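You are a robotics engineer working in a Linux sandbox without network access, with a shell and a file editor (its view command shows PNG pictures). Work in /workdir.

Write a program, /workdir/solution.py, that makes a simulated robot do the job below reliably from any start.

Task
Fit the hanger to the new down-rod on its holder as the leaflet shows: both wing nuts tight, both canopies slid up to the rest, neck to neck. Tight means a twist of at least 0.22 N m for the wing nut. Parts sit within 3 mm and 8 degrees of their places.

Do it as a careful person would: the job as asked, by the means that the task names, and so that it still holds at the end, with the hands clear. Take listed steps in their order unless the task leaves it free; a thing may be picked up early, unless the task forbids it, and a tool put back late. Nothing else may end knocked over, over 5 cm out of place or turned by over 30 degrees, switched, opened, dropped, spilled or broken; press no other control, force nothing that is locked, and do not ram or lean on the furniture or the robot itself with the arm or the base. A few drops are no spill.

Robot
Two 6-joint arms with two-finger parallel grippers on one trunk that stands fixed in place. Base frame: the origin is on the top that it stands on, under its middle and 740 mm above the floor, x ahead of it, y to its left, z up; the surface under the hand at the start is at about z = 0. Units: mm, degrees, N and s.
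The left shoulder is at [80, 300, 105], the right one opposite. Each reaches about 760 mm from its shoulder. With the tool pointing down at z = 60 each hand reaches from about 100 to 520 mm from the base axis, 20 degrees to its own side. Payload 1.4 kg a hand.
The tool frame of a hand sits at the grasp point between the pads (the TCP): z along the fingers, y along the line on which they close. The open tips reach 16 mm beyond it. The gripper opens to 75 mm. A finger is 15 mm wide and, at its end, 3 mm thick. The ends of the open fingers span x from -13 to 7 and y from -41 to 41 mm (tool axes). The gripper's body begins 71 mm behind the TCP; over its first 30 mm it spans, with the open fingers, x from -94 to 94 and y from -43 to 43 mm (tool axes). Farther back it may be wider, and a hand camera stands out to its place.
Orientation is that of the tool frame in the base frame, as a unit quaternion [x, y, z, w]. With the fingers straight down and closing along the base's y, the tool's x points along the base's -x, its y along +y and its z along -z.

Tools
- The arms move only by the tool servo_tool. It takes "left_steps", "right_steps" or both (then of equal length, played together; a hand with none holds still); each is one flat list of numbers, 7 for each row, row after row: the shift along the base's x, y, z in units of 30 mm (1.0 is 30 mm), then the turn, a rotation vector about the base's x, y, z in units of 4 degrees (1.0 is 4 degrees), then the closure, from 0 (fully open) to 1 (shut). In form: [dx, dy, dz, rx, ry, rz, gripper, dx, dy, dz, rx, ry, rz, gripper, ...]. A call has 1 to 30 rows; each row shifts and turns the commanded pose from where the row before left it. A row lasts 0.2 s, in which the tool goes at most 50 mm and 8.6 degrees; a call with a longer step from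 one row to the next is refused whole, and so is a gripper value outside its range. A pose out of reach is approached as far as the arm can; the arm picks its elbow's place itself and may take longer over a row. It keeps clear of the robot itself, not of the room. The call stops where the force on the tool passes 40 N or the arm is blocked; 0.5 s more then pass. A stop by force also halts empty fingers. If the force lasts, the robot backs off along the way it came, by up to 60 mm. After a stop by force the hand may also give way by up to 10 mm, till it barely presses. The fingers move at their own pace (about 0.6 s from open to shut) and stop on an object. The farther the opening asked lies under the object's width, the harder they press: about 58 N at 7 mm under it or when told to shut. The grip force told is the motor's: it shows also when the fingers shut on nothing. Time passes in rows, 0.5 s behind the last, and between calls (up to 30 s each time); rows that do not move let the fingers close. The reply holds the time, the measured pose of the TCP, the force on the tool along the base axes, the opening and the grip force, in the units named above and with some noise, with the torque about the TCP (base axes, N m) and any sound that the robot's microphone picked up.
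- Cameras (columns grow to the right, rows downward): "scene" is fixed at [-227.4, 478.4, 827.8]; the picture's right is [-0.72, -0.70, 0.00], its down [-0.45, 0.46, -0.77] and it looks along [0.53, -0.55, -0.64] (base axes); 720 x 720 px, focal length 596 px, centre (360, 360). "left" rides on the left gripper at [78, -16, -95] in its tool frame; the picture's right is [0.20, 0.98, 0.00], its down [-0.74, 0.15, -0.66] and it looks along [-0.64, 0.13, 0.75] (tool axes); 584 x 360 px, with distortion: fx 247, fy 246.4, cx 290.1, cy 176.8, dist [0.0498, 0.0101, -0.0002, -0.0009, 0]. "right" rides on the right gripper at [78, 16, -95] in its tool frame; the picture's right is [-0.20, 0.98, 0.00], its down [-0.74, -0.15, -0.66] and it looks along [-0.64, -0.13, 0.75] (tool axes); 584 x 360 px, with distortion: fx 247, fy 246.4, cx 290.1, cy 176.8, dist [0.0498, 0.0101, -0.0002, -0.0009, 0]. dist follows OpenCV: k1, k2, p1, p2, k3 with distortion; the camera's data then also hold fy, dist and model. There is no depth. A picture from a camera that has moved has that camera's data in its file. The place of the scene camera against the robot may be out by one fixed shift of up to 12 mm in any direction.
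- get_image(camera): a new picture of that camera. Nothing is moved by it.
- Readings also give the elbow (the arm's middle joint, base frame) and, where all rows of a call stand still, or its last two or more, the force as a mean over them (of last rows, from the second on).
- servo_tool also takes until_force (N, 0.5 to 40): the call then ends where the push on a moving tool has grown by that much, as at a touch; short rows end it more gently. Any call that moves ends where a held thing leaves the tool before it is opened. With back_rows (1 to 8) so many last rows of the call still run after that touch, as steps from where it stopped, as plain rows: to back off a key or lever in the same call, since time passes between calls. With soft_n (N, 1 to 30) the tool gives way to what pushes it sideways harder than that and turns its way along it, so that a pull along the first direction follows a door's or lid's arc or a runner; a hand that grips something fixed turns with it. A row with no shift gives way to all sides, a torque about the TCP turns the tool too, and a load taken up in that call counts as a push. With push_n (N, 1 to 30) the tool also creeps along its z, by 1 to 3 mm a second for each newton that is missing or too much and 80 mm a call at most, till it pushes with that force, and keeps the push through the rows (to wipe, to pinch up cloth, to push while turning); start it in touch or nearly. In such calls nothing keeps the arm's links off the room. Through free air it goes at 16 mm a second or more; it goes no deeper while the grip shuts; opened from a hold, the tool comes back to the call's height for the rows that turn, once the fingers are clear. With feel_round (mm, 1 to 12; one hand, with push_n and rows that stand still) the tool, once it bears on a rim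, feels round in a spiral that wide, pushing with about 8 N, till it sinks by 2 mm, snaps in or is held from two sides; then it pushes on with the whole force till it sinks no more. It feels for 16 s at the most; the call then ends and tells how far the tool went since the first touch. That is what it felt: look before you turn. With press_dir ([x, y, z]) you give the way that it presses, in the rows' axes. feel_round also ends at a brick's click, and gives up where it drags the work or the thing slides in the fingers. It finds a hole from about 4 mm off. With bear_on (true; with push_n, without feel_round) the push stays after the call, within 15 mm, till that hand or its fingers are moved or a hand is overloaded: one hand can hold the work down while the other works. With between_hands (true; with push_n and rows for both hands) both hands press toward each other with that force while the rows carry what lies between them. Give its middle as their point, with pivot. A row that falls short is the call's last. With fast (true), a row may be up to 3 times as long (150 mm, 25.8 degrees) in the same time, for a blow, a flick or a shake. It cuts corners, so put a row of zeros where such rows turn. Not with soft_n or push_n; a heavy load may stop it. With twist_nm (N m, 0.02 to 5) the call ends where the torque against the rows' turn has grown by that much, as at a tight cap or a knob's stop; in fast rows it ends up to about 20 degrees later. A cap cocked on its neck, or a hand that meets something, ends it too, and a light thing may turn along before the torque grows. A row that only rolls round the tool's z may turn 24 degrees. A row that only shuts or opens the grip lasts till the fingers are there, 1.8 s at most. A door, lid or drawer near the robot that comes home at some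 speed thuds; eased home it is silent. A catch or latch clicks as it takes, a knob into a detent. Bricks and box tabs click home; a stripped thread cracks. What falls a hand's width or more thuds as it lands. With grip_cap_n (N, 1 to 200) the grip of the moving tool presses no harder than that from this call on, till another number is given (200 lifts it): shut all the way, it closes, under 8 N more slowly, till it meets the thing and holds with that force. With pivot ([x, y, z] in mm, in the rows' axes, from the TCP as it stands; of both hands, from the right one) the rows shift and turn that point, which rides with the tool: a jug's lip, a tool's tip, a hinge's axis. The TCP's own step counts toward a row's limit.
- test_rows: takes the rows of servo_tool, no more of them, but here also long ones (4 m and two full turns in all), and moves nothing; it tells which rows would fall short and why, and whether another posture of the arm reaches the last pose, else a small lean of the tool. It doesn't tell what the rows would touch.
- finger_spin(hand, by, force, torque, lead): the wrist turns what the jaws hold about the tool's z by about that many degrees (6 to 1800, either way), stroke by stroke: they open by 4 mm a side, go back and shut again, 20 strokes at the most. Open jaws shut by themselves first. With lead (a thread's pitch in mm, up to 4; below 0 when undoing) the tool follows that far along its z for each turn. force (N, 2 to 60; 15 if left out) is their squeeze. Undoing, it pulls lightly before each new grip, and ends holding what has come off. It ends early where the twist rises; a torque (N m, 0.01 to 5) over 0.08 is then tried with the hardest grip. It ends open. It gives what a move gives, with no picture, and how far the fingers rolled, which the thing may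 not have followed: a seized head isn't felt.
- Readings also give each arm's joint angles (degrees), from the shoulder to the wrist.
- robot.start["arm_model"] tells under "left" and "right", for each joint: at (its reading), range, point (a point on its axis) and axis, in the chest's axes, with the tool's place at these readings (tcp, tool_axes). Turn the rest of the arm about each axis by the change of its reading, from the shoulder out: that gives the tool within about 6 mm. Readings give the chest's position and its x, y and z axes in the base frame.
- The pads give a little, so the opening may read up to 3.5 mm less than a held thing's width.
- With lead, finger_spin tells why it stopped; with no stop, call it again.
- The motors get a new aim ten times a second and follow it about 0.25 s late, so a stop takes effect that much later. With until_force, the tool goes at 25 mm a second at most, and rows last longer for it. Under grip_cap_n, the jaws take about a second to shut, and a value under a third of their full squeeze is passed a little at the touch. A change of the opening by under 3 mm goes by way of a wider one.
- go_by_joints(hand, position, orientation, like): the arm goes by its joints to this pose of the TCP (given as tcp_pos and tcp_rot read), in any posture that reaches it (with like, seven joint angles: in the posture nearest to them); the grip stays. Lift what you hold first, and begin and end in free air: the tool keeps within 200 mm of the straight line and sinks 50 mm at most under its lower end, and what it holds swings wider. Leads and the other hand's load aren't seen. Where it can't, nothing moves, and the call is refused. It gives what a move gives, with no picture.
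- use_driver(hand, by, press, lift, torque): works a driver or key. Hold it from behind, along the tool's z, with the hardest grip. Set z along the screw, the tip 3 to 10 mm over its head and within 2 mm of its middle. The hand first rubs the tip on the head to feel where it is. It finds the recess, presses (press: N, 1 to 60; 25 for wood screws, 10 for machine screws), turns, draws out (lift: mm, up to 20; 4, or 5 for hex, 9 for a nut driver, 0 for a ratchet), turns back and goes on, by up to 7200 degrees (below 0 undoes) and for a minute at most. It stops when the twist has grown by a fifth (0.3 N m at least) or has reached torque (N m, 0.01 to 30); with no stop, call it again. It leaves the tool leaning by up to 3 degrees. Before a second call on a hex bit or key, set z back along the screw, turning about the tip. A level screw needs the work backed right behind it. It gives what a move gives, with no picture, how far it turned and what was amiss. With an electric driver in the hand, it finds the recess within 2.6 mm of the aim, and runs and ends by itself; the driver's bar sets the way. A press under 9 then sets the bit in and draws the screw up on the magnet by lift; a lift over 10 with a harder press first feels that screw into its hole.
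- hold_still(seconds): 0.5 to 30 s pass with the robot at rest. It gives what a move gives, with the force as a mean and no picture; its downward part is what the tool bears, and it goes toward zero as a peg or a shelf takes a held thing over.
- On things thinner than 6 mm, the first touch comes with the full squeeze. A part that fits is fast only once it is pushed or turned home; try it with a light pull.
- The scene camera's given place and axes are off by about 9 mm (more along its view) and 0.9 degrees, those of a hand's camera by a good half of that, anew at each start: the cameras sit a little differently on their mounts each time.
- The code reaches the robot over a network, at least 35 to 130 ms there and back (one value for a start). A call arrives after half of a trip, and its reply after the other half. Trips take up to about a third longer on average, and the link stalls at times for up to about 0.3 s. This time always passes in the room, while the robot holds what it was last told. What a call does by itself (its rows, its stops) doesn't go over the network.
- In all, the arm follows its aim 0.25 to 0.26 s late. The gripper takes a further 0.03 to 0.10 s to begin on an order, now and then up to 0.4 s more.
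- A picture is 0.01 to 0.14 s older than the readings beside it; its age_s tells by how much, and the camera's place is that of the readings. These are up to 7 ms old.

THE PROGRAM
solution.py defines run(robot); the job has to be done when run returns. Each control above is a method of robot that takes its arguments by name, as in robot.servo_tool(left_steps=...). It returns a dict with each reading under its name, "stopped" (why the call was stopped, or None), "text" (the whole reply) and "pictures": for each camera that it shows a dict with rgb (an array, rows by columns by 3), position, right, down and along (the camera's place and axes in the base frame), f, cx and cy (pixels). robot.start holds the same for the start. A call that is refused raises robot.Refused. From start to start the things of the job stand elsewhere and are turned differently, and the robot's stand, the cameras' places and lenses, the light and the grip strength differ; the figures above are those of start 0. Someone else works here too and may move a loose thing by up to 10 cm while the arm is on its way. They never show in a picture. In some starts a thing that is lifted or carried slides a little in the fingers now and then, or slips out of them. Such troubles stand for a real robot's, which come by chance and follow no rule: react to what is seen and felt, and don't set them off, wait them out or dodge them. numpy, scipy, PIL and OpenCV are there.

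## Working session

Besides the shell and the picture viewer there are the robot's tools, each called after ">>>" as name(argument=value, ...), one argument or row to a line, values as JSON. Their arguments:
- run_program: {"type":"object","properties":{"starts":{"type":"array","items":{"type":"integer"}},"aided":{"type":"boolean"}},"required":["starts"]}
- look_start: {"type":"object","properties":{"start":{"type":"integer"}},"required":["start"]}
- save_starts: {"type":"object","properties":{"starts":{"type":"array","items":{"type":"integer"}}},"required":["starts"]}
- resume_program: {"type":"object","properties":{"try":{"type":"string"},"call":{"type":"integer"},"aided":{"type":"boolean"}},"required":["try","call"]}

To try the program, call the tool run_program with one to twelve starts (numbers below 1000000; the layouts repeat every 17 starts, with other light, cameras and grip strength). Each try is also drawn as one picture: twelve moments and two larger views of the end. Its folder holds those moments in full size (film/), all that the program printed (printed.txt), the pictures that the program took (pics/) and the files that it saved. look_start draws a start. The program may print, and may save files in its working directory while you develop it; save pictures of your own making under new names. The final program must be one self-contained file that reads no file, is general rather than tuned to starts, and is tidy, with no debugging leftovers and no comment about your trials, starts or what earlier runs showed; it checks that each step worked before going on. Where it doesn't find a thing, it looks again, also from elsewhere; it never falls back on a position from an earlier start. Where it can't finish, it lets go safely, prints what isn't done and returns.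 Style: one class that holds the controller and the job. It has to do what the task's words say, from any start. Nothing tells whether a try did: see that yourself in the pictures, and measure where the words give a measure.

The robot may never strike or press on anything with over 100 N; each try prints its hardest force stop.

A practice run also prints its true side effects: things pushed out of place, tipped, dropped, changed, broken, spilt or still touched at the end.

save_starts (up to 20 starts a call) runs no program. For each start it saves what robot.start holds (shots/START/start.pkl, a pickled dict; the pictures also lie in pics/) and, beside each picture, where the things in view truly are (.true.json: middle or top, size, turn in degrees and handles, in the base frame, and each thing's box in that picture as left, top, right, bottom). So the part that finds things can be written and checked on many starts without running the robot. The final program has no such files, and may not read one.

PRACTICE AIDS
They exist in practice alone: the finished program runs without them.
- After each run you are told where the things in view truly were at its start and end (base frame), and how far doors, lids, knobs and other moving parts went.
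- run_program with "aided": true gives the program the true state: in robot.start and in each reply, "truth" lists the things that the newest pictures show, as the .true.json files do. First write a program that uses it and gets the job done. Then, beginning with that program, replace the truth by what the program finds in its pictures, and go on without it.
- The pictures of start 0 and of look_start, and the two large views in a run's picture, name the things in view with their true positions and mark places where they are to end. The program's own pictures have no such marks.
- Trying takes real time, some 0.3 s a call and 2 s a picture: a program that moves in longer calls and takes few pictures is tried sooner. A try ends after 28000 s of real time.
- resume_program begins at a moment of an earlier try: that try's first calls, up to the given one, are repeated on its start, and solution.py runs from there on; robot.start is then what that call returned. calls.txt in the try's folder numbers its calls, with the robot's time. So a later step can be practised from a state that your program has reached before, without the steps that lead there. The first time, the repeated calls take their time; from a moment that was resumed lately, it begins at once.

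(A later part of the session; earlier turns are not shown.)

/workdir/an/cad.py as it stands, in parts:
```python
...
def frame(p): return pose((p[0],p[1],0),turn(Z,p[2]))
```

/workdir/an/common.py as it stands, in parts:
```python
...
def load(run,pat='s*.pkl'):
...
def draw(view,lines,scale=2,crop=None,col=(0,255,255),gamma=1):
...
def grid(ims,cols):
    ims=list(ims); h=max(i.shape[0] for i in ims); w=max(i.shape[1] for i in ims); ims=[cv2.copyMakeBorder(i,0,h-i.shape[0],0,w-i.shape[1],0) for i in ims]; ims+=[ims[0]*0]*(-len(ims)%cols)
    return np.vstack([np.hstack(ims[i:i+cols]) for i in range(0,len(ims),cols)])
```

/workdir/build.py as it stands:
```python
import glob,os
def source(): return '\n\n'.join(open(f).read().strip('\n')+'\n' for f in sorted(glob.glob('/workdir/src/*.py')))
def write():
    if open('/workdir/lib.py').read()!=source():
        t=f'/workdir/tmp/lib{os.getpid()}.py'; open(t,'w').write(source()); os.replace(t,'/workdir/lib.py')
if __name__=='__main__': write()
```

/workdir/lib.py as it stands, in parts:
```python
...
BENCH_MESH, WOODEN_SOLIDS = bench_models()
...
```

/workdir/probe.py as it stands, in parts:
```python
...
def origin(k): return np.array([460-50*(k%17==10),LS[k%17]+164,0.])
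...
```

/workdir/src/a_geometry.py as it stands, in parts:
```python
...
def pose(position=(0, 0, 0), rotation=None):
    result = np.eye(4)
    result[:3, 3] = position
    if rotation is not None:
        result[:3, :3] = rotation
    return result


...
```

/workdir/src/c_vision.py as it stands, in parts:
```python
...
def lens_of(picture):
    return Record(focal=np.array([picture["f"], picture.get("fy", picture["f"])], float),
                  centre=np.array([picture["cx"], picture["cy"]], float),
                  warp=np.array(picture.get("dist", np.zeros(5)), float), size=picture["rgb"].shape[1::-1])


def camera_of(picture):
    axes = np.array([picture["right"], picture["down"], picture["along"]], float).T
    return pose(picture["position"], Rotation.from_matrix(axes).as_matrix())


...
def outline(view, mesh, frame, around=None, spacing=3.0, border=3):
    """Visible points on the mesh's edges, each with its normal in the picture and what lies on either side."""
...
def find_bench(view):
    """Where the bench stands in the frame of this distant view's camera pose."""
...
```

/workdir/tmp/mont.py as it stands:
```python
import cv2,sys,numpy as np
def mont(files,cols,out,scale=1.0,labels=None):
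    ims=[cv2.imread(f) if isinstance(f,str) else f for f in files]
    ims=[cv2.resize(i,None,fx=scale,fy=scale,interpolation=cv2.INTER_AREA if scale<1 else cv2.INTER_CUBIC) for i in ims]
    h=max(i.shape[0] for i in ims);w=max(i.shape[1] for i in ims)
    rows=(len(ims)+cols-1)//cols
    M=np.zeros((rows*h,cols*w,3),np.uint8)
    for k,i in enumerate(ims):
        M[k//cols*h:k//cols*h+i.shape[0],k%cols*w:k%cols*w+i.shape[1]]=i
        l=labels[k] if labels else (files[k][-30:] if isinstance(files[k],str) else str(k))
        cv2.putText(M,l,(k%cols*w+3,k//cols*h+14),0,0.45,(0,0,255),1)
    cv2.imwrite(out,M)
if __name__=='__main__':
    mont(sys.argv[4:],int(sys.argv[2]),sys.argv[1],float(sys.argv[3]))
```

```bash
cd /workdir; sed -n 1,345p src/e_job.py
```

```text
# --------------------------------------------------------------------------
# The controller and the job
# --------------------------------------------------------------------------

DEAD_BAND = np.array([0.07, 0.23, 0.16, 0.42, 0.38, 0.45])
LEAST_STEP = np.array([0.02, 0.02, 0.025, 0.04, 0.05, 0.12])
STIFFNESS = np.radians([80, 80, 80, 10, 10, 10])
BASE_PLAY = 0.12
WRIST_PLAY = np.array([0, 0, 0, 0.2, 0.2, 0])
# An arm's errors: joint offsets, give under gravity, passing slack, and its foot's shift and tilt.
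OFFSETS, GIVE, SLACK, FOOT = slice(0, 6), slice(6, 12), slice(12, 18), slice(18, 23)
USUAL_ERRORS = np.r_[np.zeros(6), 0, 0.035, 0.07, 0.15, 0.2, 0, np.zeros(8), -1, 0, -0.6]
ERROR_SIZES = np.r_[1.6, 1.6, 1.8, 2.8, 2.6, 2.8, 0.001, 0.015, 0.05, 0.12, 0.15, 0.1,
                    0.11, 0.07, 0.08, 0.09, 0.09, 0.12, 9, 3, 2, 0.3, 0.4]
STAND_SIZES = np.array([14.0, 14.0, 1.0])
WATCHED = slice(-6, None)
VIEW_NOISE = spread_of(0.2, 0.2, 0.2, 0.07, 0.07, 0.07)
GRIP_DOUBT = spread_of(0.6, 0.3, 0.6, 0.8, 1.5, 1.5)
WOBBLE = spread_of(1.5, 2, 1.5, 5, 4, 5)
SLIDE = spread_of(2.5, 0.3, 2.5, 1.5, 7, 1.5)
BOLT_PLAY = np.c_[spread_of(0.25, 0.25, 0.1, 0, 0, 1), [0.3, 0, 0, 0, 0.8, 0], [0, -0.3, 0, 0.8, 0, 0]]
ROD_PLAY = np.c_[spread_of(0.3, 0.4, 0.3, 0.05, 1, 0.01), [0.8, 0, 0, 0, 0, 0.34]]
PARKED = np.array([70.0, -25, 105, 70, 0, 0])
ELBOW_RESERVE = np.array([0, 0, 8, 0, 0, 0])
TIGHT = 0.4
MOST_STROKES = 55
SHOVE = 32.0
UNSEEN = block(-380, 200, -740, 360, 0, 48)
UNDER_SHELF = block(88, 275, -349, 35, 0, 60)
WORKROOM = block(-45, 45, -420, 30, 0, 130)
OVER_WORK = block(-55, 55, -430, 40, 35, 140)
HOLDER_ROOM = block(-30, 30, -230, 30, 38, 130)
ROD_ROOM = block(-42, 42, -425, REST_END, 0, 100)
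SPOTS = lattice(np.arange(-370, 211, 20), np.arange(-710, 331, 20), [14])
# Offsets for one try after another: along and across the line of sight, and for a bolt's head about its shank.
PECKS = np.array([[0, 0, 0], [0, 0, 0], [1, 0, 0], [-1, 0, 0], [0, 0.9, 10], [0, -0.9, -10], [0, 0, 20], [2, 0, 0],
                  [-2, 0, 0], [1, 1, -20], [-1, -1, 10], [1, -1, -10], [-1, 1, 30], [0, 0, 0]])


def is_on_holder(thing):
    return not (thing.hanging or thing.plan) and distances(HOLDER_ROOM, thing.frame[None, :3, 3])[0, 0] < 0


def way_left(canopy, target):
    return (target.frames[0] - canopy.frame)[1, 3]


def is_home(canopy, target, tolerance=2.2):
    """Whether a canopy is at its stop. Each push aims past it, so the look of a gap then counts for less."""
    return way_left(canopy, target) < min(tolerance + 0.35 * canopy.pushes, 5)


class Trouble(Exception):
    """A step did not work as meant."""


class Missing(Trouble):
    """A part is not where it was last seen."""


class HangerFitter:
    """All poses are kept in the bench's frame; only readings and aims are in the robot's base frame."""

    def __init__(self, robot):
        self.robot = robot
        self.errors = np.r_[np.zeros(3), USUAL_ERRORS, USUAL_ERRORS, np.zeros(6)]
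        self.sizes = np.r_[STAND_SIZES, ERROR_SIZES, ERROR_SIZES, np.zeros(6)]
        self.watched = None
        self.doubt = np.diag(self.sizes ** 2)
        self.arms = {}
        for k, hand in enumerate(HANDS):
            reading = self.reading_in(robot.start, hand)
            self.arms[hand] = Record(
                name=hand, index=3 + len(ERROR_SIZES) * k + np.arange(len(ERROR_SIZES)), aim=reading, closure=0.0,
                joints=joints_for(ROOTS[hand], reading), play=0.0, expected=reading, trimming=0.3, stops=0,
                load=None, parked=PARKED * [1 - 2 * k, 1, 1, 1, 1, 1],
                mount=inverse(reading) @ camera_of(robot.start["pictures"][hand]), blur=0.0,
                lens=lens_of(robot.start["pictures"][hand]))
        self.note(robot.start)
        self.things, self.fitted, self.chance = [], [None] * len(STEPS), np.random.default_rng(0)
        self.searching, self.last_seen, self.misses, self.upset, self.setbacks = True, None, [], False, 0

    @property
    def bolts(self):
        return self.fitted[:2]

    @property
    def rod(self):
        return self.fitted[4]

    def is_fitted(self, thing):
        return any(thing is other for other in self.fitted)

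    # ---- where the arms truly are ----

    @staticmethod
    def reading_in(reply, hand):
        return pose(reply[hand + "_tcp_pos"], Rotation.from_quat(reply[hand + "_tcp_rot"]).as_matrix())

    def note(self, reply):
        self.reply = reply
        for hand, arm in self.arms.items():
            self.note_pose(arm, self.reading_in(reply, hand))
            arm.width = reply[hand + "_gripper_width"]
            arm.force = np.array(reply[hand + "_contact_force"])

    def note_pose(self, arm, reading):
        """Take a new reading; what was known of the joints' slack fades as they move."""
        joints = joints_for(ROOTS[arm.name], reading)
        keep = np.ones(len(self.errors))
        keep[arm.index[SLACK]] = np.exp(-np.abs(joints - arm.joints).max() / 25 - np.abs(joints - arm.joints) / 8)
        self.errors *= keep
        self.doubt = self.doubt * np.outer(keep, keep) + np.diag((1 - keep ** 2) * self.sizes ** 2)
        arm.play = np.clip(arm.play + joints[0] - arm.joints[0], -BASE_PLAY, BASE_PLAY)
        arm.joints, arm.reading = joints, reading

    def root(self, arm, errors=None):
        errors = self.errors if errors is None else errors
        foot = errors[arm.index[FOOT]]
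        stand = pose((*errors[:2], 0), turn(Z, errors[2]))
        return stand @ ROOTS[arm.name] @ pose(foot[:3], turn([*foot[3:], 0]))

    def joint_errors(self, arm, joints, errors=None):
        own = (self.errors if errors is None else errors)[arm.index]
        torques = gravity_torques(joints)
        return own[OFFSETS] + own[GIVE] * torques + own[SLACK] + WRIST_PLAY * np.tanh(torques / 0.15)

    def posture(self, arm, errors=None):
        return arm.joints + self.joint_errors(arm, arm.joints, errors) - arm.play * np.eye(6)[0]

    def tool(self, arm, errors=None):
        return tool_at(self.root(arm, errors), self.posture(arm, errors))

    def picture(self, arm):
        rgb = self.robot.get_image(camera=arm.name)["pictures"][arm.name]["rgb"]
        view = Record(rgb=sharpened(rgb, arm.blur), plain=rgb, lens=arm.lens, camera=arm.mount, fields={},
                      width=arm.width, arm=arm)
        view.hidden = gripper_mask(view, np.eye(4), arm.width)
        return view

    def find_mount(self, arm, views):
        """Where the camera sits on the gripper and how it blurs, from the fingers in views at several openings."""
        def rim(line):
            return (line.materials[:, 0] != line.materials[:, 1]) & (line.points[:, 2] > -45)

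        def tips(view):
            line = outline(view, finger_mesh(view.width), np.eye(4))
            return subset(line, rim(line) & (line.points[:, 2] > -25))

        shifts, scores = lattice(*[np.arange(-15, 15.1, 1.5)] * 3), 0
        for view in views:
            view.camera = arm.mount
            line = tips(view)
            scores = scores + edge_scores(view, line.points - shifts[:, None], line.normals, 3).sum(1)
        centre = pose(arm.mount[:3, 3])
        found = fit(views, [placed(finger_mesh(view.width), inverse(centre)) for view in views], centre,
                    spread_of(4, 4, 4, 0.3, 0.3, 0.3), (5, 3, 2, 2), keep=lambda line: rim(
                        Record(materials=line.materials, points=apply(centre, line.points))),
                    errors=np.r_[-shifts[scores.argmax()] / 4, 0, 0, 0])
        arm.mount = centre @ inverse(found.frame) @ arm.mount
        for view in views:
            view.camera = arm.mount
        arm.blur = np.median(np.concatenate([[0.5], *[blurs_along(view, tips(view)) for view in views]]))
        self.say("mount", arm.name, found.share, arm.blur, arm.mount[:3, 3])  #dev

    def camera_slopes(self, arm, point):
        """How a point that rides with the camera moves and turns with each of the errors."""
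        tool, slopes = self.tool(arm), np.zeros((6, len(self.errors)))
        rider = inverse(tool) @ pose(point)
        for k in (0, 1, 2, *arm.index):
            errors = self.errors.copy()
            errors[k] += 0.01
            slopes[:, k] = difference(self.tool(arm, errors) @ rider, tool @ rider) / 0.01
        return slopes

    def unsureness(self, arm):
        """How far the tool may be from where it is thought to be."""
        slopes = self.camera_slopes(arm, self.tool(arm)[:3, 3])[:3]
        return min(1.5 * np.sqrt(np.linalg.eigvalsh(slopes @ self.doubt @ slopes.T)[-1]), 35.0)

    def absorb(self, found, slopes, spread, doubt):
        """Update the errors from a fit within the spread, whose pose depends on them by the slopes."""
        gain = doubt @ np.linalg.solve(spread, slopes).T
        self.errors = self.errors + gain @ found.errors
        self.doubt = doubt - gain @ (np.eye(6) - found.doubt) @ gain.T
        if self.watched:
            self.watched.frame = nudged(self.watched.frame, self.errors[WATCHED])
            self.watched.spread = root_of(self.doubt[WATCHED, WATCHED])
        self.errors[WATCHED] = 0

    def place_camera(self, arm, view):
        """Set the view's camera from the readings, and improve it and the arm's errors from the bench's edges."""
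        camera = view.camera = self.tool(arm) @ arm.mount
        centre = pose(camera[:3, 3])
        slopes = -self.camera_slopes(arm, camera[:3, 3])
        mesh, around = placed(BENCH_MESH, inverse(centre)), self.scenery(bench=False)
        more = np.zeros(len(self.errors))
        more[arm.index] = 0.3 * ERROR_SIZES
        best = None
        for doubt in (self.doubt, self.doubt + np.diag(more ** 2)):
            spread = root_of(slopes @ doubt @ slopes.T + VIEW_NOISE ** 2)
            found = fit_bench(view, mesh, centre, spread, around)
            needed = max(np.interp(found.loose, (1.5, 5), (0.45, 0.6)), best[0].share + 0.1 if best else 0)
            if found.share > needed and found.support > np.interp(found.loose, (1.5, 8), (20, 110)):
                best = found, slopes, spread, doubt
            if found.loose > 8 or found.share > 0.58 or found.total < 200:
                break
        view.anchored = best is not None
        view.found = best[0] if best else found  #dev
        if best:
            self.absorb(*best)
            view.camera = nudged(camera, -best[2] @ best[0].errors)
        view.tool = view.camera @ inverse(arm.mount)
        view.fields.clear()
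        return view

    def scenery(self, without=(), bench=True):
        meshes = [placed(thing.kind.mesh, thing.frame) for thing in self.things
                  if not any(thing is skipped for skipped in without)] + [BENCH_MESH] * bench
        return joined(*meshes) if meshes else None

    def look(self, arm):
        view = self.picture(arm)
        self.carry_along(arm, self.tool(arm))
        self.place_camera(arm, view)
        self.carry_along(arm, view.tool)
        return view

    @staticmethod
    def carry_along(arm, tool):
        if arm.load:
            arm.load.thing.frame = tool @ arm.load.grip

    def calibrate(self):
        """Find the cameras' true mounts from pictures of the fingers at several openings."""
        views = {hand: [] for hand in HANDS}
        for closure in (0.0, 0.5, 0.8, 1.0):
            rows = [0.0] * 6 + [closure]
            self.note(self.robot.servo_tool(left_steps=rows * 3, right_steps=rows * 3))
            for hand, arm in self.arms.items():
                arm.closure = closure
                views[hand].append(self.picture(arm))
                views[hand][-1].hidden = None
        for hand, arm in self.arms.items():
            self.find_mount(arm, views[hand])

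    # ---- moving ----

    def send(self, arm, aims, still=0, **options):
        """Play a row for each aim, then rows that stand still. False where the robot stopped short."""
        rows, last = [], arm.aim
        for aim in aims:
            step = difference(aim, last)
            count = int(max(np.linalg.norm(step[:3]) / 48, np.linalg.norm(step[3:]) / 8.4)) + 1
            rows += [np.r_[step[:3] / 30 / count, step[3:] / 4 / count, arm.closure]] * count
            last = aim
        rows += [np.r_[np.zeros(6), arm.closure]] * still
        for first in range(0, len(rows), 30):
            steps = {arm.name + "_steps": np.concatenate(rows[first:first + 30]).tolist()}
            try:
                self.note(self.robot.servo_tool(**steps, **options))
            except self.robot.Refused as refusal:
                arm.aim, arm.trimming = arm.reading, 0.6
                raise Trouble(f"a move was refused: {refusal}") from refusal
            if self.reply["stopped"] or "out of reach" in self.reply["text"]:
                arm.aim, arm.trimming = arm.reading, 0.6
                return False
        arm.aim = last
        return True

    def follow(self, arm, postures, still=0, **options):
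        """Go through true postures, each joint's aim leading by what friction and the load's weight hold it back."""
        wanted = postures - self.joint_errors(arm, postures)
        wanted = postures - self.joint_errors(arm, wanted)
        if joint_margin(wanted[-1], ELBOW_RESERVE) < min(joint_margin(arm.joints, ELBOW_RESERVE), 0) - 2.5:
            raise Trouble("a place is out of reach")
        aims, last, play, way = [], arm.joints - arm.play * np.eye(6)[0], arm.play, np.zeros(6)
        for joints in wanted:
            moving = np.abs(joints - last) > LEAST_STEP
            way, last = np.where(moving, np.sign(joints - last), way), np.where(moving, joints, last)
            play = way[0] * BASE_PLAY if way[0] else play
            aims.append(joints + way * DEAD_BAND + play * np.eye(6)[0])
        if arm.load:
            aims -= gravity_torques(postures, [(6, arm.load.thing.kind.mass, arm.load.grip[:3, 3])]) / STIFFNESS
        arm.expected = tool_at(ROOTS[arm.name], wanted[-1] + play * np.eye(6)[0])
        arm.way = way  #dev
        aims = np.clip(aims, JOINT_LOW + 0.5 - ELBOW_RESERVE, JOINT_HIGH - 0.5)
        return self.send(arm, tool_at(ROOTS[arm.name], aims), still, **options)

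    def trim(self, arm):
        """At rest in free air: rows are relative, so take a share of the miss as an error in the aim kept track of."""
        miss = difference(arm.reading, arm.expected)
        arm.aim = nudged(arm.aim, arm.trimming * np.clip(miss, -4, 4))
        arm.trimming = max(arm.trimming / (1 + arm.trimming), 0.18)

    def other(self, arm):
        return self.arms[HANDS[arm.name == "left"]]

    def stand(self):
        return pose((*self.errors[:2], 0), turn(Z, self.errors[2]))

    def obstacles(self, arm, without=(), planning=False):
        """All that this arm must keep off; when planning, the other arm counts as parked."""
        other = self.other(arm)
        loads = [held.load.thing for held in self.arms.values() if held.load]
        things = [moved(thing.kind.solids, thing.frame) for thing in self.things
                  if not any(thing is skipped for skipped in (*without, *loads))]
        links = link_frames(self.root(other), other.parked if planning else self.posture(other))
        return np.concatenate([BENCH_SOLIDS, moved(ROBOT_SOLIDS, self.stand()), arm_solids(links), *things]
                              + [UNSEEN] * (self.searching and not loads))

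    def balls(self, arm):
        balls = gripper_balls(arm.name, arm.width)
        if arm.load:
            own = arm.load.thing.kind.balls
            balls = np.r_[balls, np.c_[apply(arm.load.grip, own[:, :3]), own[:, 3]]]
        return balls

    def travel(self, arm, goal):
        """Go to a tool pose through free air, the slower the nearer anything is, and come to rest there.

        An arm that was stopped on its last way takes another one.
        """
        root, balls, solids = self.root(arm), self.balls(arm), self.obstacles(arm)
        end, opening = joints_for(root, goal), arm.width if arm.load else OPEN * (1 - arm.closure)
        if clearance(root, end, gripper_balls(arm.name, opening), self.obstacles(arm, self.things))[0] < 0:
            raise Trouble("there is no room for the hand")
        paths = list(islice(free_paths(root, self.posture(arm), end, balls, solids, 22 + self.unsureness(arm),
                                       self.joint_errors(arm, arm.joints)), 1 + 5 * arm.stops))
        if not paths:
            raise Trouble("no free way")
        path = paths[-1]
        tools = tool_at(root, path)
        lengths = np.linalg.norm(np.diff(carried(tools, balls), axis=0), axis=2).max(1)
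        turns = np.linalg.norm(turn_of(tools[1:, :3, :3] @ tools[:-1, :3, :3].transpose(0, 2, 1)), axis=1)
        speeds = np.clip(8 + 1.2 * clearance(root, path, balls, solids), 10, 45)
        times = np.r_[0, np.cumsum(np.maximum(lengths / speeds[1:], turns / 7.5))]
        ramp = np.linspace(0, 1, int(times[-1]) + 4)[1:]
        ramp = np.cumsum(np.minimum(np.minimum(ramp, ramp[::-1]) * len(ramp) / 3, 1))
        postures = np.stack([np.interp(ramp / ramp[-1] * times[-1], times, column) for column in path.T], 1)
        if not self.follow(arm, postures, 3):
            arm.stops += not arm.load
            raise Trouble("the arm was stopped on its way")
        arm.stops = 0
        self.trim(arm)
```

```bash
cd /workdir; sed -n 636,830p src/e_job.py
```

```text
            (self.holds_for(arm, thing, thing.frame, np.r_[self.obstacles(arm, [thing], True), rod]).costs < 6).any()
            for arm in self.arms.values())

    # ---- looking over the bench ----

    def find_stand(self):
        """Where the robot stands at the bench, roughly, from the scene camera."""
        picture = self.robot.get_image(camera="scene")["pictures"]["scene"]
        found = find_bench(Record(rgb=picture["rgb"], lens=lens_of(picture), camera=camera_of(picture), hidden=None,
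                                  fields={}))
        stand = inverse(found.frame)
        self.errors[:3] = *stand[:2, 3], heading(stand[:3, 0])
        return found.share

    def sights(self, arm, view, cameras, spots):
        """How well cameras with this view's lens and fingers would see each spot, from 0 to 1."""
        local = (spots - cameras[:, None, :3, 3]) @ cameras[:, :3, :3]
        pixels, ranges = to_pixels(view.lens, local), np.linalg.norm(local, axis=2)
        seen = (local[..., 2] > 20) & in_frame(view.lens, pixels, 15)
        seen &= sample(cv2.dilate(view.hidden, np.ones((21, 21))), pixels, cv2.INTER_NEAREST) == 0
        solids = np.r_[BENCH_SOLIDS, moved(ROBOT_SOLIDS, self.stand())]
        some = seen.any(0)
        seen[:, some] &= ~screened(solids[solids[:, 2] > 19], cameras[:, :3, 3], spots[some])
        steep = (cameras[:, 2:3, 3] - spots[:, 2]) / ranges
        return seen * np.clip((420 - ranges) / 100, 0, 1) * np.clip((steep - 0.4) / 0.2, 0, 1)

    def best_lookout(self, arm, view, spots, needs, unlike=()):
        """The tool pose that shows most of what is still needed of the spots, and how much that is."""
        batches = list(self.lookouts(arm, spots[needs > 0], 200, 310, unlike, steep=40))
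        if not batches:
            return None, 0
        tools = np.concatenate(batches)[:250]
        gains = np.minimum(self.sights(arm, view, tools @ arm.mount, spots[needs > 0]), needs[needs > 0]).sum(1)
        merits = gains / (4 + self.effort(arm, joints_for(self.root(arm), tools)))
        for direction in unlike:
            merits *= np.clip(np.linalg.norm((tools @ arm.mount)[:, :3, 2] - direction, axis=1) / 0.6, 0.05, 1)
        return tools[merits.argmax()], gains[merits.argmax()]

    def look_from(self, arm, tool):
        """Go to a tool pose and look; the view also tells what is known to stand in it, apart from the wood."""
        self.travel(arm, tool)
        view = self.look(arm)
        links = [arm_solids(link_frames(self.root(own), self.posture(own))) for own in (arm, self.other(arm))]
        solids = np.concatenate([ROOM_SOLIDS, moved(ROBOT_SOLIDS, self.stand()), links[0][:2], links[1]])
        fitted = [placed(thing.kind.mesh, thing.frame) for thing in self.fitted if thing]
        view.screens = joined(solid_mesh(solids), *fitted)
        view.screens.materials[:] = OTHER
        return view

    def try_look(self, arm, tool):
        """The view from a tool pose in a list, which is empty where the arm does not get there."""
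        try:
            return [self.look_from(arm, tool)]
        except Trouble:
            self.say("no look", __import__("sys").exc_info()[1])  #dev
            self.setbacks += 1
            if self.setbacks > 30:
                raise
            return []

    def anchor(self, arm):
        """Learn the arm's errors from views of the wooden fixtures from several sides."""
        edges = BENCH_MESH.edges[BENCH_MESH.edges[..., 2].min(1) > 1]
        lengths = np.linalg.norm(edges[:, 1] - edges[:, 0], axis=1)
        edges = edges[self.chance.choice(len(edges), 300, p=lengths / lengths.sum())]
        marks = edges[:, 0] + self.chance.uniform(size=(300, 1)) * (edges[:, 1] - edges[:, 0]) + Z
        self.set_jaws(arm, 0)
        view, views, tried = self.picture(arm), [], []
        for _ in range(10):
            tool, _ = self.best_lookout(arm, view, marks, np.ones(len(marks)), tried)
            for view in [] if tool is None else self.try_look(arm, tool):
                tried.append(view.camera[:3, 2])
                views += [view] * view.anchored
            if len(views) == 3:
                return views
        raise Trouble("the holder is not seen")

    def survey(self, spots, views=(), times=2.0):
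        """Take pictures till each spot has been seen so many times, as far as the arms can."""
        views, needs = list(views), np.full(len(spots), times)
        for view in views:
            needs -= self.sights(view.arm, view, view.camera[None], spots)[0]
        reaches = {hand: np.linalg.norm(spots - self.root(arm)[:3, 3], axis=1) for hand, arm in self.arms.items()}
        for arm in self.arms.values():
            own = (reaches[arm.name] < 700) & (reaches[arm.name] <= reaches[self.other(arm).name])
            view = None
            while (own * needs).max() > 0.3 and len(views) < 40:
                if view is None:
                    self.park(self.other(arm))
                    self.set_jaws(arm, 0)
                    view = self.picture(arm)
                tool, gain = self.best_lookout(arm, view, spots, own * needs)
                if gain < min(7, len(spots) / 20):
                    break
                for view in self.try_look(arm, tool):
                    views.append(view)
                    needs -= self.sights(arm, view, view.camera[None], spots)[0]
        return views

    def views_of(self, point, near=140, far=260, slant=0):
        """One picture of a point after another, each from a new side, by the nearer arm as long as it can."""
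        sides = []
        for arm in sorted(self.arms.values(), key=lambda arm: np.linalg.norm(self.root(arm)[:3, 3] - point)):
            self.park(self.other(arm))
            for _ in range(4):
                tools = next(self.lookouts(arm, point, near, far, sides, slant=slant), None)
                if tools is None:
                    break
                arm.closure = 1.0
                sides.append(unit(point - (tools[0] @ arm.mount)[:3, 3]))
                yield from self.try_look(arm, tools[0])

    def close_views(self, point):
        return list(islice(self.views_of(point), 2))

    def lacking(self, kind):
        return sum(step.kind is kind for step in STEPS) - sum(thing.kind is kind for thing in self.things)

    def add_part(self, stock, kind, found, views):
        """Enter a part that was found, unless a known one lies there or it has been sought there in vain before."""
        place = found.frame[:3, 3]
        taken = any(distances(moved(thing.kind.solids, thing.frame), place[None]).min() < 3 * (thing.kind is kind) - 1
                    or thing.kind is kind and np.linalg.norm(thing.frame[:3, 3] - place) < 8 for thing in self.things)
        if taken or sum(missed is kind and np.linalg.norm(at - place) < 8 for missed, at in self.misses) > 1:
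            return
        if kind is BOLT:
            found.frame = find_flats(views_on(views, kind, found.frame, self.scenery()), found.frame, self.scenery(), 1)
        spread = spread_of(2, 2, 2, 4, 4, 4) if found.leaning else spread_of(2, 2, 0.6, 0.6, 0.6, 4)
        spread[3:] *= min(1, 30 / kind.radius)
        if kind is ROD:
            spread = widened(spread, seen_from(found.frame, spread_of(0, 0, 0, 4, 0, 0)))
        self.things.append(thing_of(kind, found.frame, spread))
        cross_out(stock, self.things[-1])
        self.say("found", kind.name, found.frame[:3, 3], found.share, found.leaning)  #dev

    def take_stock(self, views, spots):
        """Add the lacking parts that the views show among the spots; doubtful ones are looked at more closely."""
        stock = colour_map(views, spots)
        for thing in self.things:
            cross_out(stock, thing)
        for kind in filter(self.lacking, KINDS):
            doubtful = []
            for view in views:
                view.fields.clear()
            for proposal in islice(proposals(stock, kind), self.lacking(kind) + 4):
                found = identify(views, kind, proposal, self.scenery())
                if found and found.share > 0.56 and not found.leaning and kind is not ROD:
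                    self.add_part(stock, kind, found, views)
                elif found and found.share > 0.25:
                    doubtful.append((found.share * proposal.score, proposal, found))
                if self.lacking(kind) <= sum(found.share > 0.5 for *_, found in doubtful):
                    break
            for _, proposal, found in sorted(doubtful, key=lambda entry: -entry[0]):
                place = found.frame[:3, 3]
                if self.lacking(kind) and all(np.linalg.norm(place - thing.frame[:3, 3]) > 10 for thing in self.things):
                    self.say("doubtful", kind.name, place, found.share, proposal.score, found.leaning)  #dev
                    if kind is ROD:
                        holes = apply(found.frame, ROD_HOLE * np.array([-X, X]))
                        close = [view for hole in holes for view in self.close_views(hole)]
                        found = close and find_holes(close, found.frame, self.scenery())
                    else:
                        close = self.close_views(place)
                        found = identify(close, kind, proposal, self.scenery())
                        if found and found.share < 0.68 * kind.contrast:
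                            other = any_way_up(close, kind, place, self.scenery())
                            self.say("any way up", found.share, other.share, found.support, other.support)  #dev
                            found = other if other.share > max(found.share + 0.1, 0.55) else found
                    if found and found.share > 0.4:
                        self.add_part(stock, kind, found, close)

    def find_parts(self, views=()):
        """Search till all parts are known: first around where one was lost, last also where one was missed."""
        solids = np.r_[BENCH_SOLIDS[BENCH_SOLIDS[:, 2] > 25], moved(ROBOT_SOLIDS, self.stand()), UNDER_SHELF]
        spots = SPOTS[distances(solids, SPOTS).min(0) > 8]
        apart = 0 * spots[:, 0] if self.last_seen is None else np.linalg.norm((spots - self.last_seen)[:, :2], axis=1)
        for radius in (2000, 2000) if self.last_seen is None else (125, 260, 2000):
            self.searching = any(map(self.lacking, KINDS))
            if self.searching:
                seen, views = self.survey(spots[apart < radius], views), ()
                self.take_stock(seen, spots[apart < radius])
        if self.misses and any(map(self.lacking, KINDS)):
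            self.misses = []
            self.take_stock(seen, spots)
        self.searching, self.last_seen = False, None

    def lose(self, thing):
        """Forget where a part is."""
        self.watch(None)
        self.things = [other for other in self.things if other is not thing]
        self.fitted = [None if other is thing else other for other in self.fitted]
        self.last_seen, self.searching = thing.frame[:3, 3], True

    # ---- seeing parts closely ----

    def watch(self, thing):
```

```bash
cd /workdir; cat an/show.py | head -50; ls runs/024_start853 | head -40; cat runs/024_start853/printed.txt | tail -20; cat probe.py
```

```text
# usage: show.py run n1 n2 ... [r=half size mm] [full]   (overlay of load / nearest thing)
from common import *
from probe import unsave,origin
def view_of(run,n):
    v=unsave(f'/workdir/runs/{run}/v{int(n):04d}.pk'); v.rgb=cv2.imdecode(v.jpg,1); v.fields={}; c=v.camera; v.camera=inverse(v.tool)@c; v.hidden=gripper_mask(v,np.eye(4),v.width); v.camera=c; return v
def tile(run,n,r=30,size=300,full=False,overlay=True,at=None):
    v=view_of(run,n); v.hidden=None; F=placed(finger_mesh(v.width),v.tool); S=joined(BENCH_MESH,F)
    near=[t for t in v.things if np.linalg.norm(t.frame[:3,3]-v.tool[:3,3])<(400 if full else 100)+t.kind.radius]
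    sp=3 if full else 2; P=joined(*[placed(t.kind.mesh,t.frame) for t in near]) if near else None
    L=[outline(v,P,np.eye(4),S,spacing=sp) if P else None,outline(v,F,np.eye(4),P,spacing=sp+1),None,outline(v,BENCH_MESH,np.eye(4),joined(F,P) if P else F,spacing=sp+1)] if overlay else []
    if full: im=draw(v,L,size/584,gamma=.8)
    else: im=zoom(v,np.array(at,float) if at is not None else apply(v.tool,[0,0,18]),r,L,size=size,gamma=.8)
    cv2.putText(im,str(n),(3,14),0,.5,(0,0,255),1); return im
if __name__=='__main__':
    o=dict(a.split('=') for a in sys.argv[1:] if '=' in a); ims=[]; full='full' in sys.argv
    for a in sys.argv[1:]:
        if 'start' in a: run=a
        elif a.isdigit():
            for ov in ((0,1) if 'both' in sys.argv else (not 'plain' in sys.argv,)): ims.append(tile(run,a,float(o.get('r',30)),int(o.get('s',700 if full else 340)),full,ov,eval(o.get('at','None'))))
    cv2.imwrite('/workdir/tmp/a.png',grid(ims,int(o.get('c',2 if full else 4))))
calls.txt
film
film.png
log.txt
pics
printed.txt
sag.txt
solution.py
texts.txt
truth.json
v0020.pk
v0022.pk
v0024.pk
v0026.pk
v0028.pk
v0030.pk
v0033.pk
v0036.pk
v0038.pk
v0040.pk
Stopped: the holder is not seen
Not fitted: the outer bolt, the inner bolt, the lower strap, the bush, the rod, the reel, the upper strap, the outer washer, the inner washer, the inner wing nut, the outer wing nut, the first canopy, the second canopy
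fitted 0 troubles 0
import sys; sys.path.insert(0,'/workdir')
from lib import *
import resource,pickle,json,glob,os,re,time
np.set_printoptions(linewidth=200,suppress=True,precision=2)
LS=[-150,150,-250,150,150,50,0,-450,50,150,-400,-100,-100,150,50,-250,50]
def start_no(): return int(re.search(r'start(\d+)',os.getcwd()).group(1))
def origin(k): return np.array([460-50*(k%17==10),LS[k%17]+164,0.])
def truth_of(k):
    T={}
    for f in glob.glob(f'/workdir/shots/{k%17}/pics/*.true.json'):
        for t in json.load(open(f))['things']: T[(t['name'],tuple(t['centre']))]=t
    return [t for t in T.values() if 'size' in t and 'plug' not in t['name'] and 'leaflet' not in t['name']]
KIND={'hanger bolt':BOLT,'hanger strap':STRAP,'brass bush':BUSH,'new down-rod':ROD,'rubber reel':REEL,'wide washer':WASHER,'wing nut':NUT,'new canopy':CANOPY}
KINDS_BY={k.name:k for k in KIND.values()}
def true_things(k):
    out=[]
    for t in truth_of(k):
        kind=KIND[t['name']]; plain=t['tilt'] in ((90,) if kind is CANOPY else (0,1))
        out.append(Record(kind=kind,frame=pose(np.array(t['centre'])-origin(k)+[0,0,{ROD:.5}.get(0,0)] if 0 else np.array(t['centre'])-origin(k),turn(Z,t['yaw']+30*(kind is BOLT))),spread=spread_of(2,2,.7,.5,.5,2),plain=plain,done=False,staged=False))
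    for t in out:
        if t.kind is CANOPY and not t.plain: t.frame=pose(t.frame[:3,3],t.frame[:3,:3]@turn(Y,56.7*SIGN.get(k%17,1)))
    return out
SIGN={}
class Counter:
    def __init__(s,robot,n=0): s.r=robot; s.n=n; s.start=robot.start; s.Refused=getattr(robot,'Refused',Exception); s.texts=open('texts.txt','a'); s.truth={}; s.now=[]
    def __getattr__(s,name):
        def f(**k):
            s.n+=1; r=getattr(s.r,name)(**k)
            for t in r.get('truth') or []: s.truth[(t['name'],tuple(t.get('centre',())))]=t
            if r.get('truth'): s.now=r['truth']
            if r.get('truth'): json.dump(list(s.truth.values()),open('truth.json','w'))
            if name!='get_image': s.texts.write(f'#{s.n} {name} { {a:(b if "steps" not in a else len(b)//7) for a,b in k.items()} }\n{r.get("text")}\n'); s.texts.flush()
            return r
        return f
class Pk(pickle.Pickler):
    def persistent_id(s,o): return o.name if isinstance(o,Record) and hasattr(o,'pinches') else 'Y' if o is Y else None
class Unpk(pickle.Unpickler):
    def persistent_load(s,n): return Y if n=='Y' else KINDS_BY[n]
def save(o,f):
    with open(f,'wb') as h: Pk(h).dump(o)
def unsave(f):
    with open(f,'rb') as h: return Unpk(h).load()
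class Dev(HangerFitter):
    def __init__(s,robot):
        s.logf=open('log.txt','a'); s.t0=time.process_time()
        if robot.start.get('time_s',0)>0.5:
            src,n=open('/workdir/resume.txt').read().split(); s.__dict__.update(unsave(f'/workdir/runs/{src}/ck{int(n):04d}.pk')); s.robot=Counter(robot,int(n)); s.resumed=True; s.upgrade()
        else: s.resumed=False; super().__init__(Counter(robot))
    def upgrade(s):
        for t in s.things: t.staged=getattr(t,'staged',False)
        for a in s.arms.values(): a.stops=getattr(a,'stops',0)
        if 'fitted' not in s.__dict__:
            done=[t for t in s.things if t.done]; s.fitted=[None]*13
            for k,st in enumerate(STEPS):
                c=[t for t in done if t.kind is st.kind]
                if c: s.fitted[k]=min(c,key=lambda t:np.linalg.norm(t.frame[:3,3]-st.targets[0].frames[0][:3,3])); done=[t for t in done if t is not s.fitted[k]]
            for t in s.things: t.moves=t.replans=0; t.hanging=False; t.plan=getattr(t,'plan',None)
            s.misses,s.upset,s.setbacks,s.last_seen=[],False,0,None; s.__dict__.pop('bolts'); s.__dict__.pop('rod')
            for a in s.arms.values(): a.expected=a.reading; a.trimming=.5; a.lens=lens_of(s.robot.get_image(camera=a.name)['pictures'][a.name])
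    def note(s,reply):
        super().note(reply)
        if reply.get('time_s',0)>2500: raise RuntimeError('time cap')
    def get_ready(s):
        if not s.resumed: super().get_ready(); s.say('stand',s.errors[:3]+np.r_[origin(start_no())[:2],0])
    def trim(s,arm):
        root=ROOTS[arm.name]; unit_sag=gravity_torques(arm.joints,[(6,1.0,arm.load.grip[:3,3] if arm.load else np.zeros(3))])
        with open('sag.txt','a') as f: print(json.dumps([s.robot.n,arm.name,arm.load.thing.kind.name if arm.load else '',difference(arm.reading,arm.expected).round(2).tolist(),(arm.joints-joints_for(root,arm.expected)).round(3).tolist(),unit_sag.round(3).tolist(),arm.way.tolist()]),file=f)
        super().trim(arm)
    def say(s,*a):
        a=[round(float(x),2) if isinstance(x,(float,np.floating)) else x for x in a]
        print(f'#{s.robot.n} t{s.reply.get("time_s",0):.0f} c{time.process_time()-s.t0:.0f}',*a,file=s.logf,flush=True)
    def checkpoint(s,tag=''):
        d={k:v for k,v in s.__dict__.items() if k not in('robot','logf','t0','resumed','last','fits','views')}; d['reply']={k:v for k,v in s.reply.items() if k!='pictures'}
        save(d,'ck%04d.pk'%s.robot.n); s.say('CHECKPOINT',tag,'rss',resource.getrusage(resource.RUSAGE_SELF).ru_maxrss//1024)
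    def look(s,arm):
        v=super().look(arm); v.n=s.robot.n; v.hand=arm.name; s.keep(v); s.say('look',arm.name[0],int(v.anchored),v.found.share,int(v.found.total),v.found.loose); return v
    def keep(s,v):
        arm=s.arms[v.hand]
        save(Record(jpg=cv2.imencode('.png',v.rgb)[1],lens=v.lens,camera=v.camera,tool=v.tool,width=v.width,hand=v.hand,n=v.n,anchored=v.anchored,things=s.things,load=arm.load,links={h:link_frames(s.root(a),s.posture(a)) for h,a in s.arms.items()},stand=s.stand()),'v%04d.pk'%v.n)
    def refine(s,arm,thing,view,*a,**k):
        f=thing.frame; ok=super().refine(arm,thing,view,*a,**k); s.say('  refine',thing.kind.name,ok,s.last.share,int(s.last.total),difference(s.last.frame,f),thing.frame[:3,3],*s.true_of(thing)); s.keep(view); return ok
    def refine_grip(s,arm,view,*a,**k):
        f=arm.load.grip; ok=super().refine_grip(arm,view,*a,**k); s.say('  grip',ok,[(round(x.share,2),int(x.total)) for x in s.fits].__repr__().replace('np.float64',''),difference(arm.load.grip,f),'sd',np.linalg.norm(arm.load.spread,axis=1),*s.true_of(arm.load.thing)); s.keep(view); return ok
    def true_of(s,thing):
        c=[np.array(t['centre'])-origin(start_no()) for t in s.robot.now if KIND.get(t['name']) is thing.kind and 'centre' in t]
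        if not c: return []
        c=min(c,key=lambda c:np.linalg.norm(c-thing.frame[:3,3])); return ['T(%d %d %d)'%tuple(c),'E(%.1f %.1f %.1f)'%tuple(thing.frame[:3,3]-c)]
    def inspect(s):
        super().inspect()
        if getattr(s,'test_push',0) and all(s.fitted):
            s.test_push=0; s.say('TESTPUSH'); s.push_canopy(s.fitted[-1],STEPS[-1].targets[0]); super().inspect()
```

View /workdir/runs/024_start853/film.png

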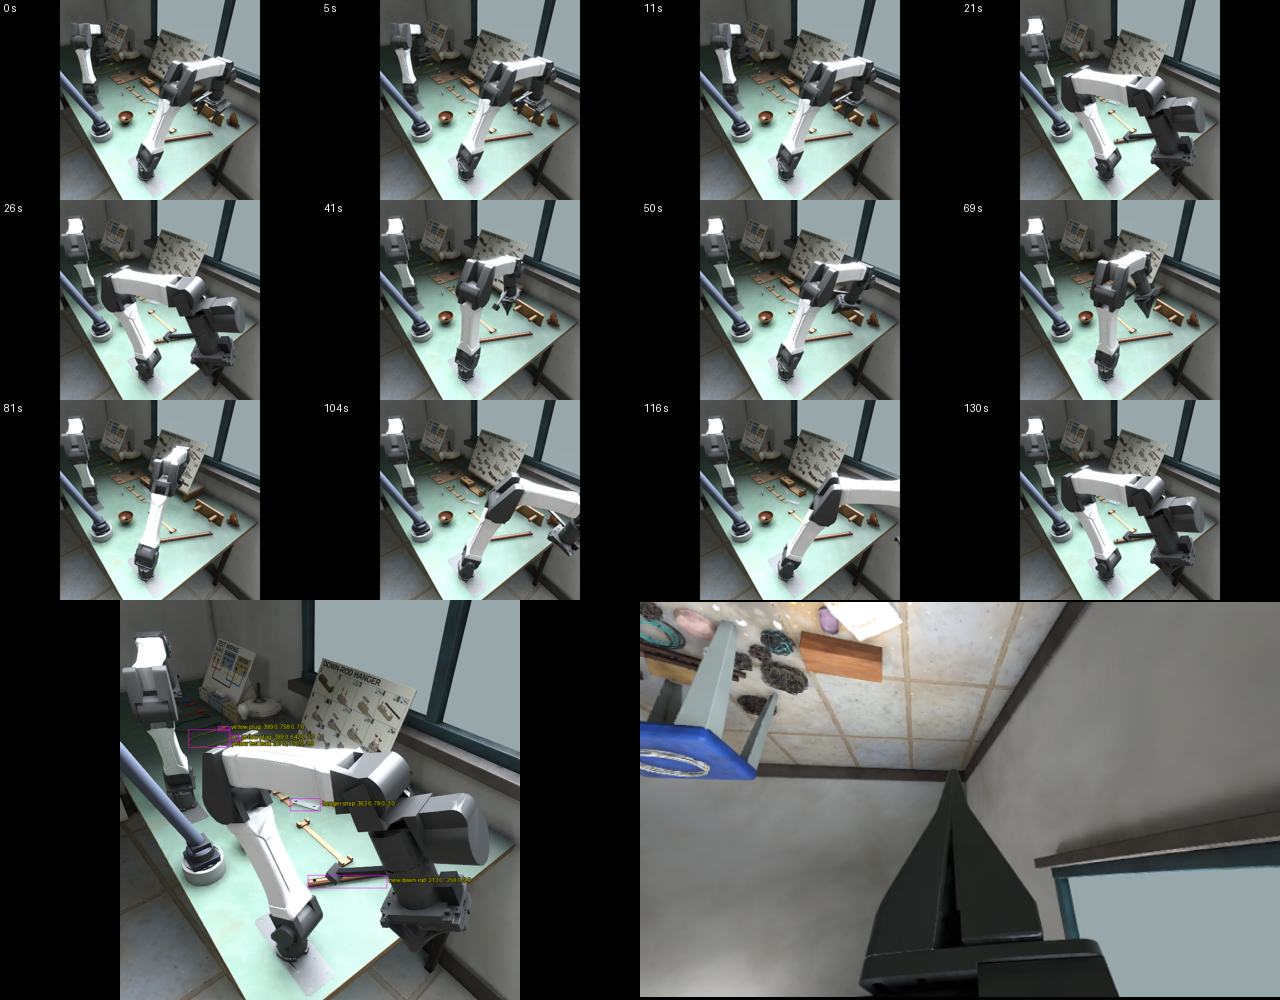

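```bash
cd /workdir; grep -n "def find_bench" -A42 src/*.py | cut -d- -f3- | head -80; sed -n '/def get_ready/,$p' src/e_job.py; ls runs/024_start853/pics | head -20; cat an/common.py
```

```text
src/c_vision.py:337:def find_bench(view):
    """Where the bench stands in the frame of this distant view's camera pose."""
    best = (-np.inf, None)
    for y in np.arange(-500, 501, 125):
        for yaw in (-8, -4, 0, 4, 8):
            frame = pose((450, y, 0), turn(Z, yaw))
            line = outline(view, BENCH_MESH, frame, spacing=6, border=-100)
            if line is not None:
                steps = lattice(np.arange(-100, 101, 6), np.arange(-63, 64, 6), *[[0]] * 4)
                scores = trial_scores([view], [line], frame, steps, 2)
                best = max(best, (scores.max(), shifted(frame, steps[scores.argmax(), :3])), key=lambda pair: pair[0])
    spread = spread_of(6, 6, 8, 0.6, 0.6, 1.2)
    errors = search([view], [outline(view, BENCH_MESH, best[1], spacing=5)], best[1], spread, (2, 1, 1), 600)
    return fit([view], BENCH_MESH, best[1], spread, (3, 2, 2), errors=errors)
    def get_ready(self):
        """Learn where the robot, its cameras and the parts are."""
        share = self.find_stand()
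        self.calibrate()
        if share < 0.55:
            for arm in self.arms.values():
                self.park(arm)
            self.find_stand()
        views = []
        for arm in list(self.arms.values())[::-1]:
            self.park(self.other(arm))
            views += self.anchor(arm)
        self.find_parts(views)

    def finish(self):
        """Empty the hands, take them clear of the work and tell what is left undone."""
        for arm in self.arms.values():
            with suppress(Trouble):
                self.free_hand(arm)
            with suppress(Trouble):
                if arm.load:
                    self.set_jaws(arm, arm.width + 10)
                    arm.load = None
                    self.free_hand(arm)
            with suppress(Trouble):
                if not all(self.fitted):
                    self.park(arm)
        undone = [step.name for step, thing in zip(STEPS, self.fitted) if thing is None]
        print("Not fitted: " + ", ".join(undone) if undone else "The hanger and both canopies are fitted.")

    def do_job(self):
        try:
            self.get_ready()
            self.work()
        except Trouble as trouble:
            print("Stopped:", trouble)
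        finally:
            self.finish()


def run(robot):
    HangerFitter(robot).do_job()
000_left.json
000_left.png
000_right.json
000_right.png
000_scene.json
000_scene.png
001_scene.json
001_scene.png
004_left.json
004_left.png
005_right.json
005_right.png
007_left.json
007_left.png
008_right.json
008_right.png
010_left.json
010_left.png
011_right.json
011_right.png
import sys; sys.path.insert(0,'/workdir'); sys.path.insert(0,'/workdir/tmp')
import build; build.write()
from lib import *
from mont import mont
import pickle,glob,time,json,re
np.set_printoptions(linewidth=200,suppress=True,precision=2)
LS=[-150,150,-250,150,150,50,0,-450,50,150,-400,-100,-100,150,50,-250,50]
NOM=pickle.load(open('/workdir/an/fing.pk','rb'))[2]
def load(run,pat='s*.pkl'):
    V=[]
    for f in sorted(glob.glob(f'/workdir/runs/{run}/{pat}')):
        p=pickle.load(open(f,'rb'))
        if p['cam']=='scene': continue
        h=p['cam']; s=p['state']
        v=Record(hand=h,rgb=p['rgb'],lens=lens_of(p),given=camera_of(p),camera=camera_of(p),hidden=None,fields={},name=f.split('/')[-1][:-4],run=run,width=s[h+'_gripper_width'],tool=pose(s[h+'_tcp_pos'],Rotation.from_quat(s[h+'_tcp_rot']).as_matrix()),tag=p.get('tag'),truth=p.get('truth'),aim=p.get('aim'))
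        v.q=joints_for(ROOTS[h],v.given@inverse(NOM[h])); V.append(v)
    return V
def draw(view,lines,scale=2,crop=None,col=(0,255,255),gamma=1):
    im=view.rgb[...,::-1]; x0,y0,x1,y1=crop or (0,0,*view.lens.size)
    im=cv2.resize(cv2.getRectSubPix(np.ascontiguousarray(im),(int(x1-x0),int(y1-y0)),(x0+(int(x1-x0)-1)/2,y0+(int(y1-y0)-1)/2)),None,fx=scale,fy=scale,interpolation=cv2.INTER_CUBIC)
    if gamma!=1: im=(255*(im/255.)**gamma).astype(np.uint8)
    for k,l in enumerate(lines):
        if l is None: continue
        px=l.pixels if hasattr(l,'pixels') else l
        for p in (px-[x0,y0]+0.5)*scale-0.5: cv2.circle(im,(int(np.clip(p[0],-1e4,1e4)*16),int(np.clip(p[1],-1e4,1e4)*16)),12,[col,(255,0,255),(0,0,255),(255,255,0)][k%4],-1,cv2.LINE_AA,4)
    return im
def calibrated(name='cal2.pk'):
    V,XS,D,PL=pickle.load(open('/workdir/an/'+name,'rb'))
    return V,XS,D,PL
def rgb_of(v):
    if v.rgb is None:
        v.rgb=pickle.load(open(f'/workdir/runs/{v.run}/{v.name}.pkl','rb'))['rgb']; c=v.camera; v.camera=v.mount; v.hidden=gripper_mask(v,np.eye(4),v.width); v.camera=c; v.fields={}
    return v
def seeing(V,p,border=15):
    p=np.array(p,float); out=[]
    for v in V:
        d=(p-v.camera[:3,3])@v.camera[:3,2]
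        if d>20 and in_frame(v.lens,project(v,p),border): out.append((d,v))
    for d,v in sorted(out,key=lambda t:t[0]):
        px=project(v,p).astype(int)
        if not rgb_of(v).hidden[max(0,px[1]-border):px[1]+border,max(0,px[0]-border):px[0]+border].any(): yield v
def zoom(v,p,r,lines=(),size=195,gamma=.7):
    px=project(v,np.array(p,float)); s=max(4,int(r*v.lens.focal[0]/((p-v.camera[:3,3])@v.camera[:3,2]))); return draw(v,lines,size/(2*s),(px[0]-s,px[1]-s,px[0]+s,px[1]+s),gamma=gamma)
from itertools import islice
def truth_list(k):
    T={}
    for f in glob.glob(f'/workdir/shots/{k%17}/pics/*.true.json'):
        for t in json.load(open(f))['things']: T[(t['name'],tuple(t['centre']))]=t
    return [t for t in T.values() if 'size' in t and 'plug' not in t['name'] and 'leaflet' not in t['name']]
def run_truth(V,run):
    T={}
    for v in V:
        if v.run==run:
            for t in v.truth or []:
                if 'size' in t and 'plug' not in t['name'] and 'leaflet' not in t['name']: T[(t['name'],tuple(t['centre']))]=t
    return list(T.values())
def to_bench(k,c): return np.array(c,float)-[460-50*(k%17==10),LS[k%17]+164,0]
def grid(ims,cols):
    ims=list(ims); h=max(i.shape[0] for i in ims); w=max(i.shape[1] for i in ims); ims=[cv2.copyMakeBorder(i,0,h-i.shape[0],0,w-i.shape[1],0) for i in ims]; ims+=[ims[0]*0]*(-len(ims)%cols)
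    return np.vstack([np.hstack(ims[i:i+cols]) for i in range(0,len(ims),cols)])
```

```bash
cd /workdir/an; cat ../runs/024_start853/pics/001_scene.json | head -c 600; echo; cat > t63.py <<'E'
from common import *
from PIL import Image
def scene(f):
    j=json.load(open(f[:-4]+'.json')); j['rgb']=np.array(Image.open(f).convert('RGB'))
    return Record(rgb=j['rgb'],lens=lens_of(j),camera=camera_of(j),hidden=None,fields={})
if __name__=='__main__':
  ims=[]
  for f in sorted(glob.glob('/workdir/runs/024_start853/pics/*scene.png')):
    v=scene(f); t=time.time(); r=find_bench(v); print(f[-13:],r.share,r.support,r.total,r.frame[:3,3],origin(853) if 0 else '',time.time()-t)
    ims.append(draw(v,[outline(v,BENCH_MESH,r.frame,spacing=4),outline(v,BENCH_MESH,pose((460,314,0)),spacing=4)],1))
  cv2.imwrite('/workdir/tmp/a.png',grid(ims[-2:],2))
E
python t63.py
```

```text
{"position": [-152.6, -644.3, 666.7], "right": [0.8015, -0.598, 0.0], "down": [-0.3461, -0.4639, -0.8154], "along": [0.4876, 0.6536, -0.5788], "f": 619.4, "cx": 360.0, "cy": 360.0, "age_s": 0.116}
000_scene.png 0.44595125726949486 326.5478081355876 732.25 [441.48 348.83  11.15]  5.41068434715271
001_scene.png 0.4412367143102215 317.24919758904923 719.0 [441.47 349.44  11.09]  5.3043177127838135
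019_scene.png 0.054439817288862005 44.915571254175596 825.05 [ 475.99 -192.44   -2.53]  5.455454587936401
```

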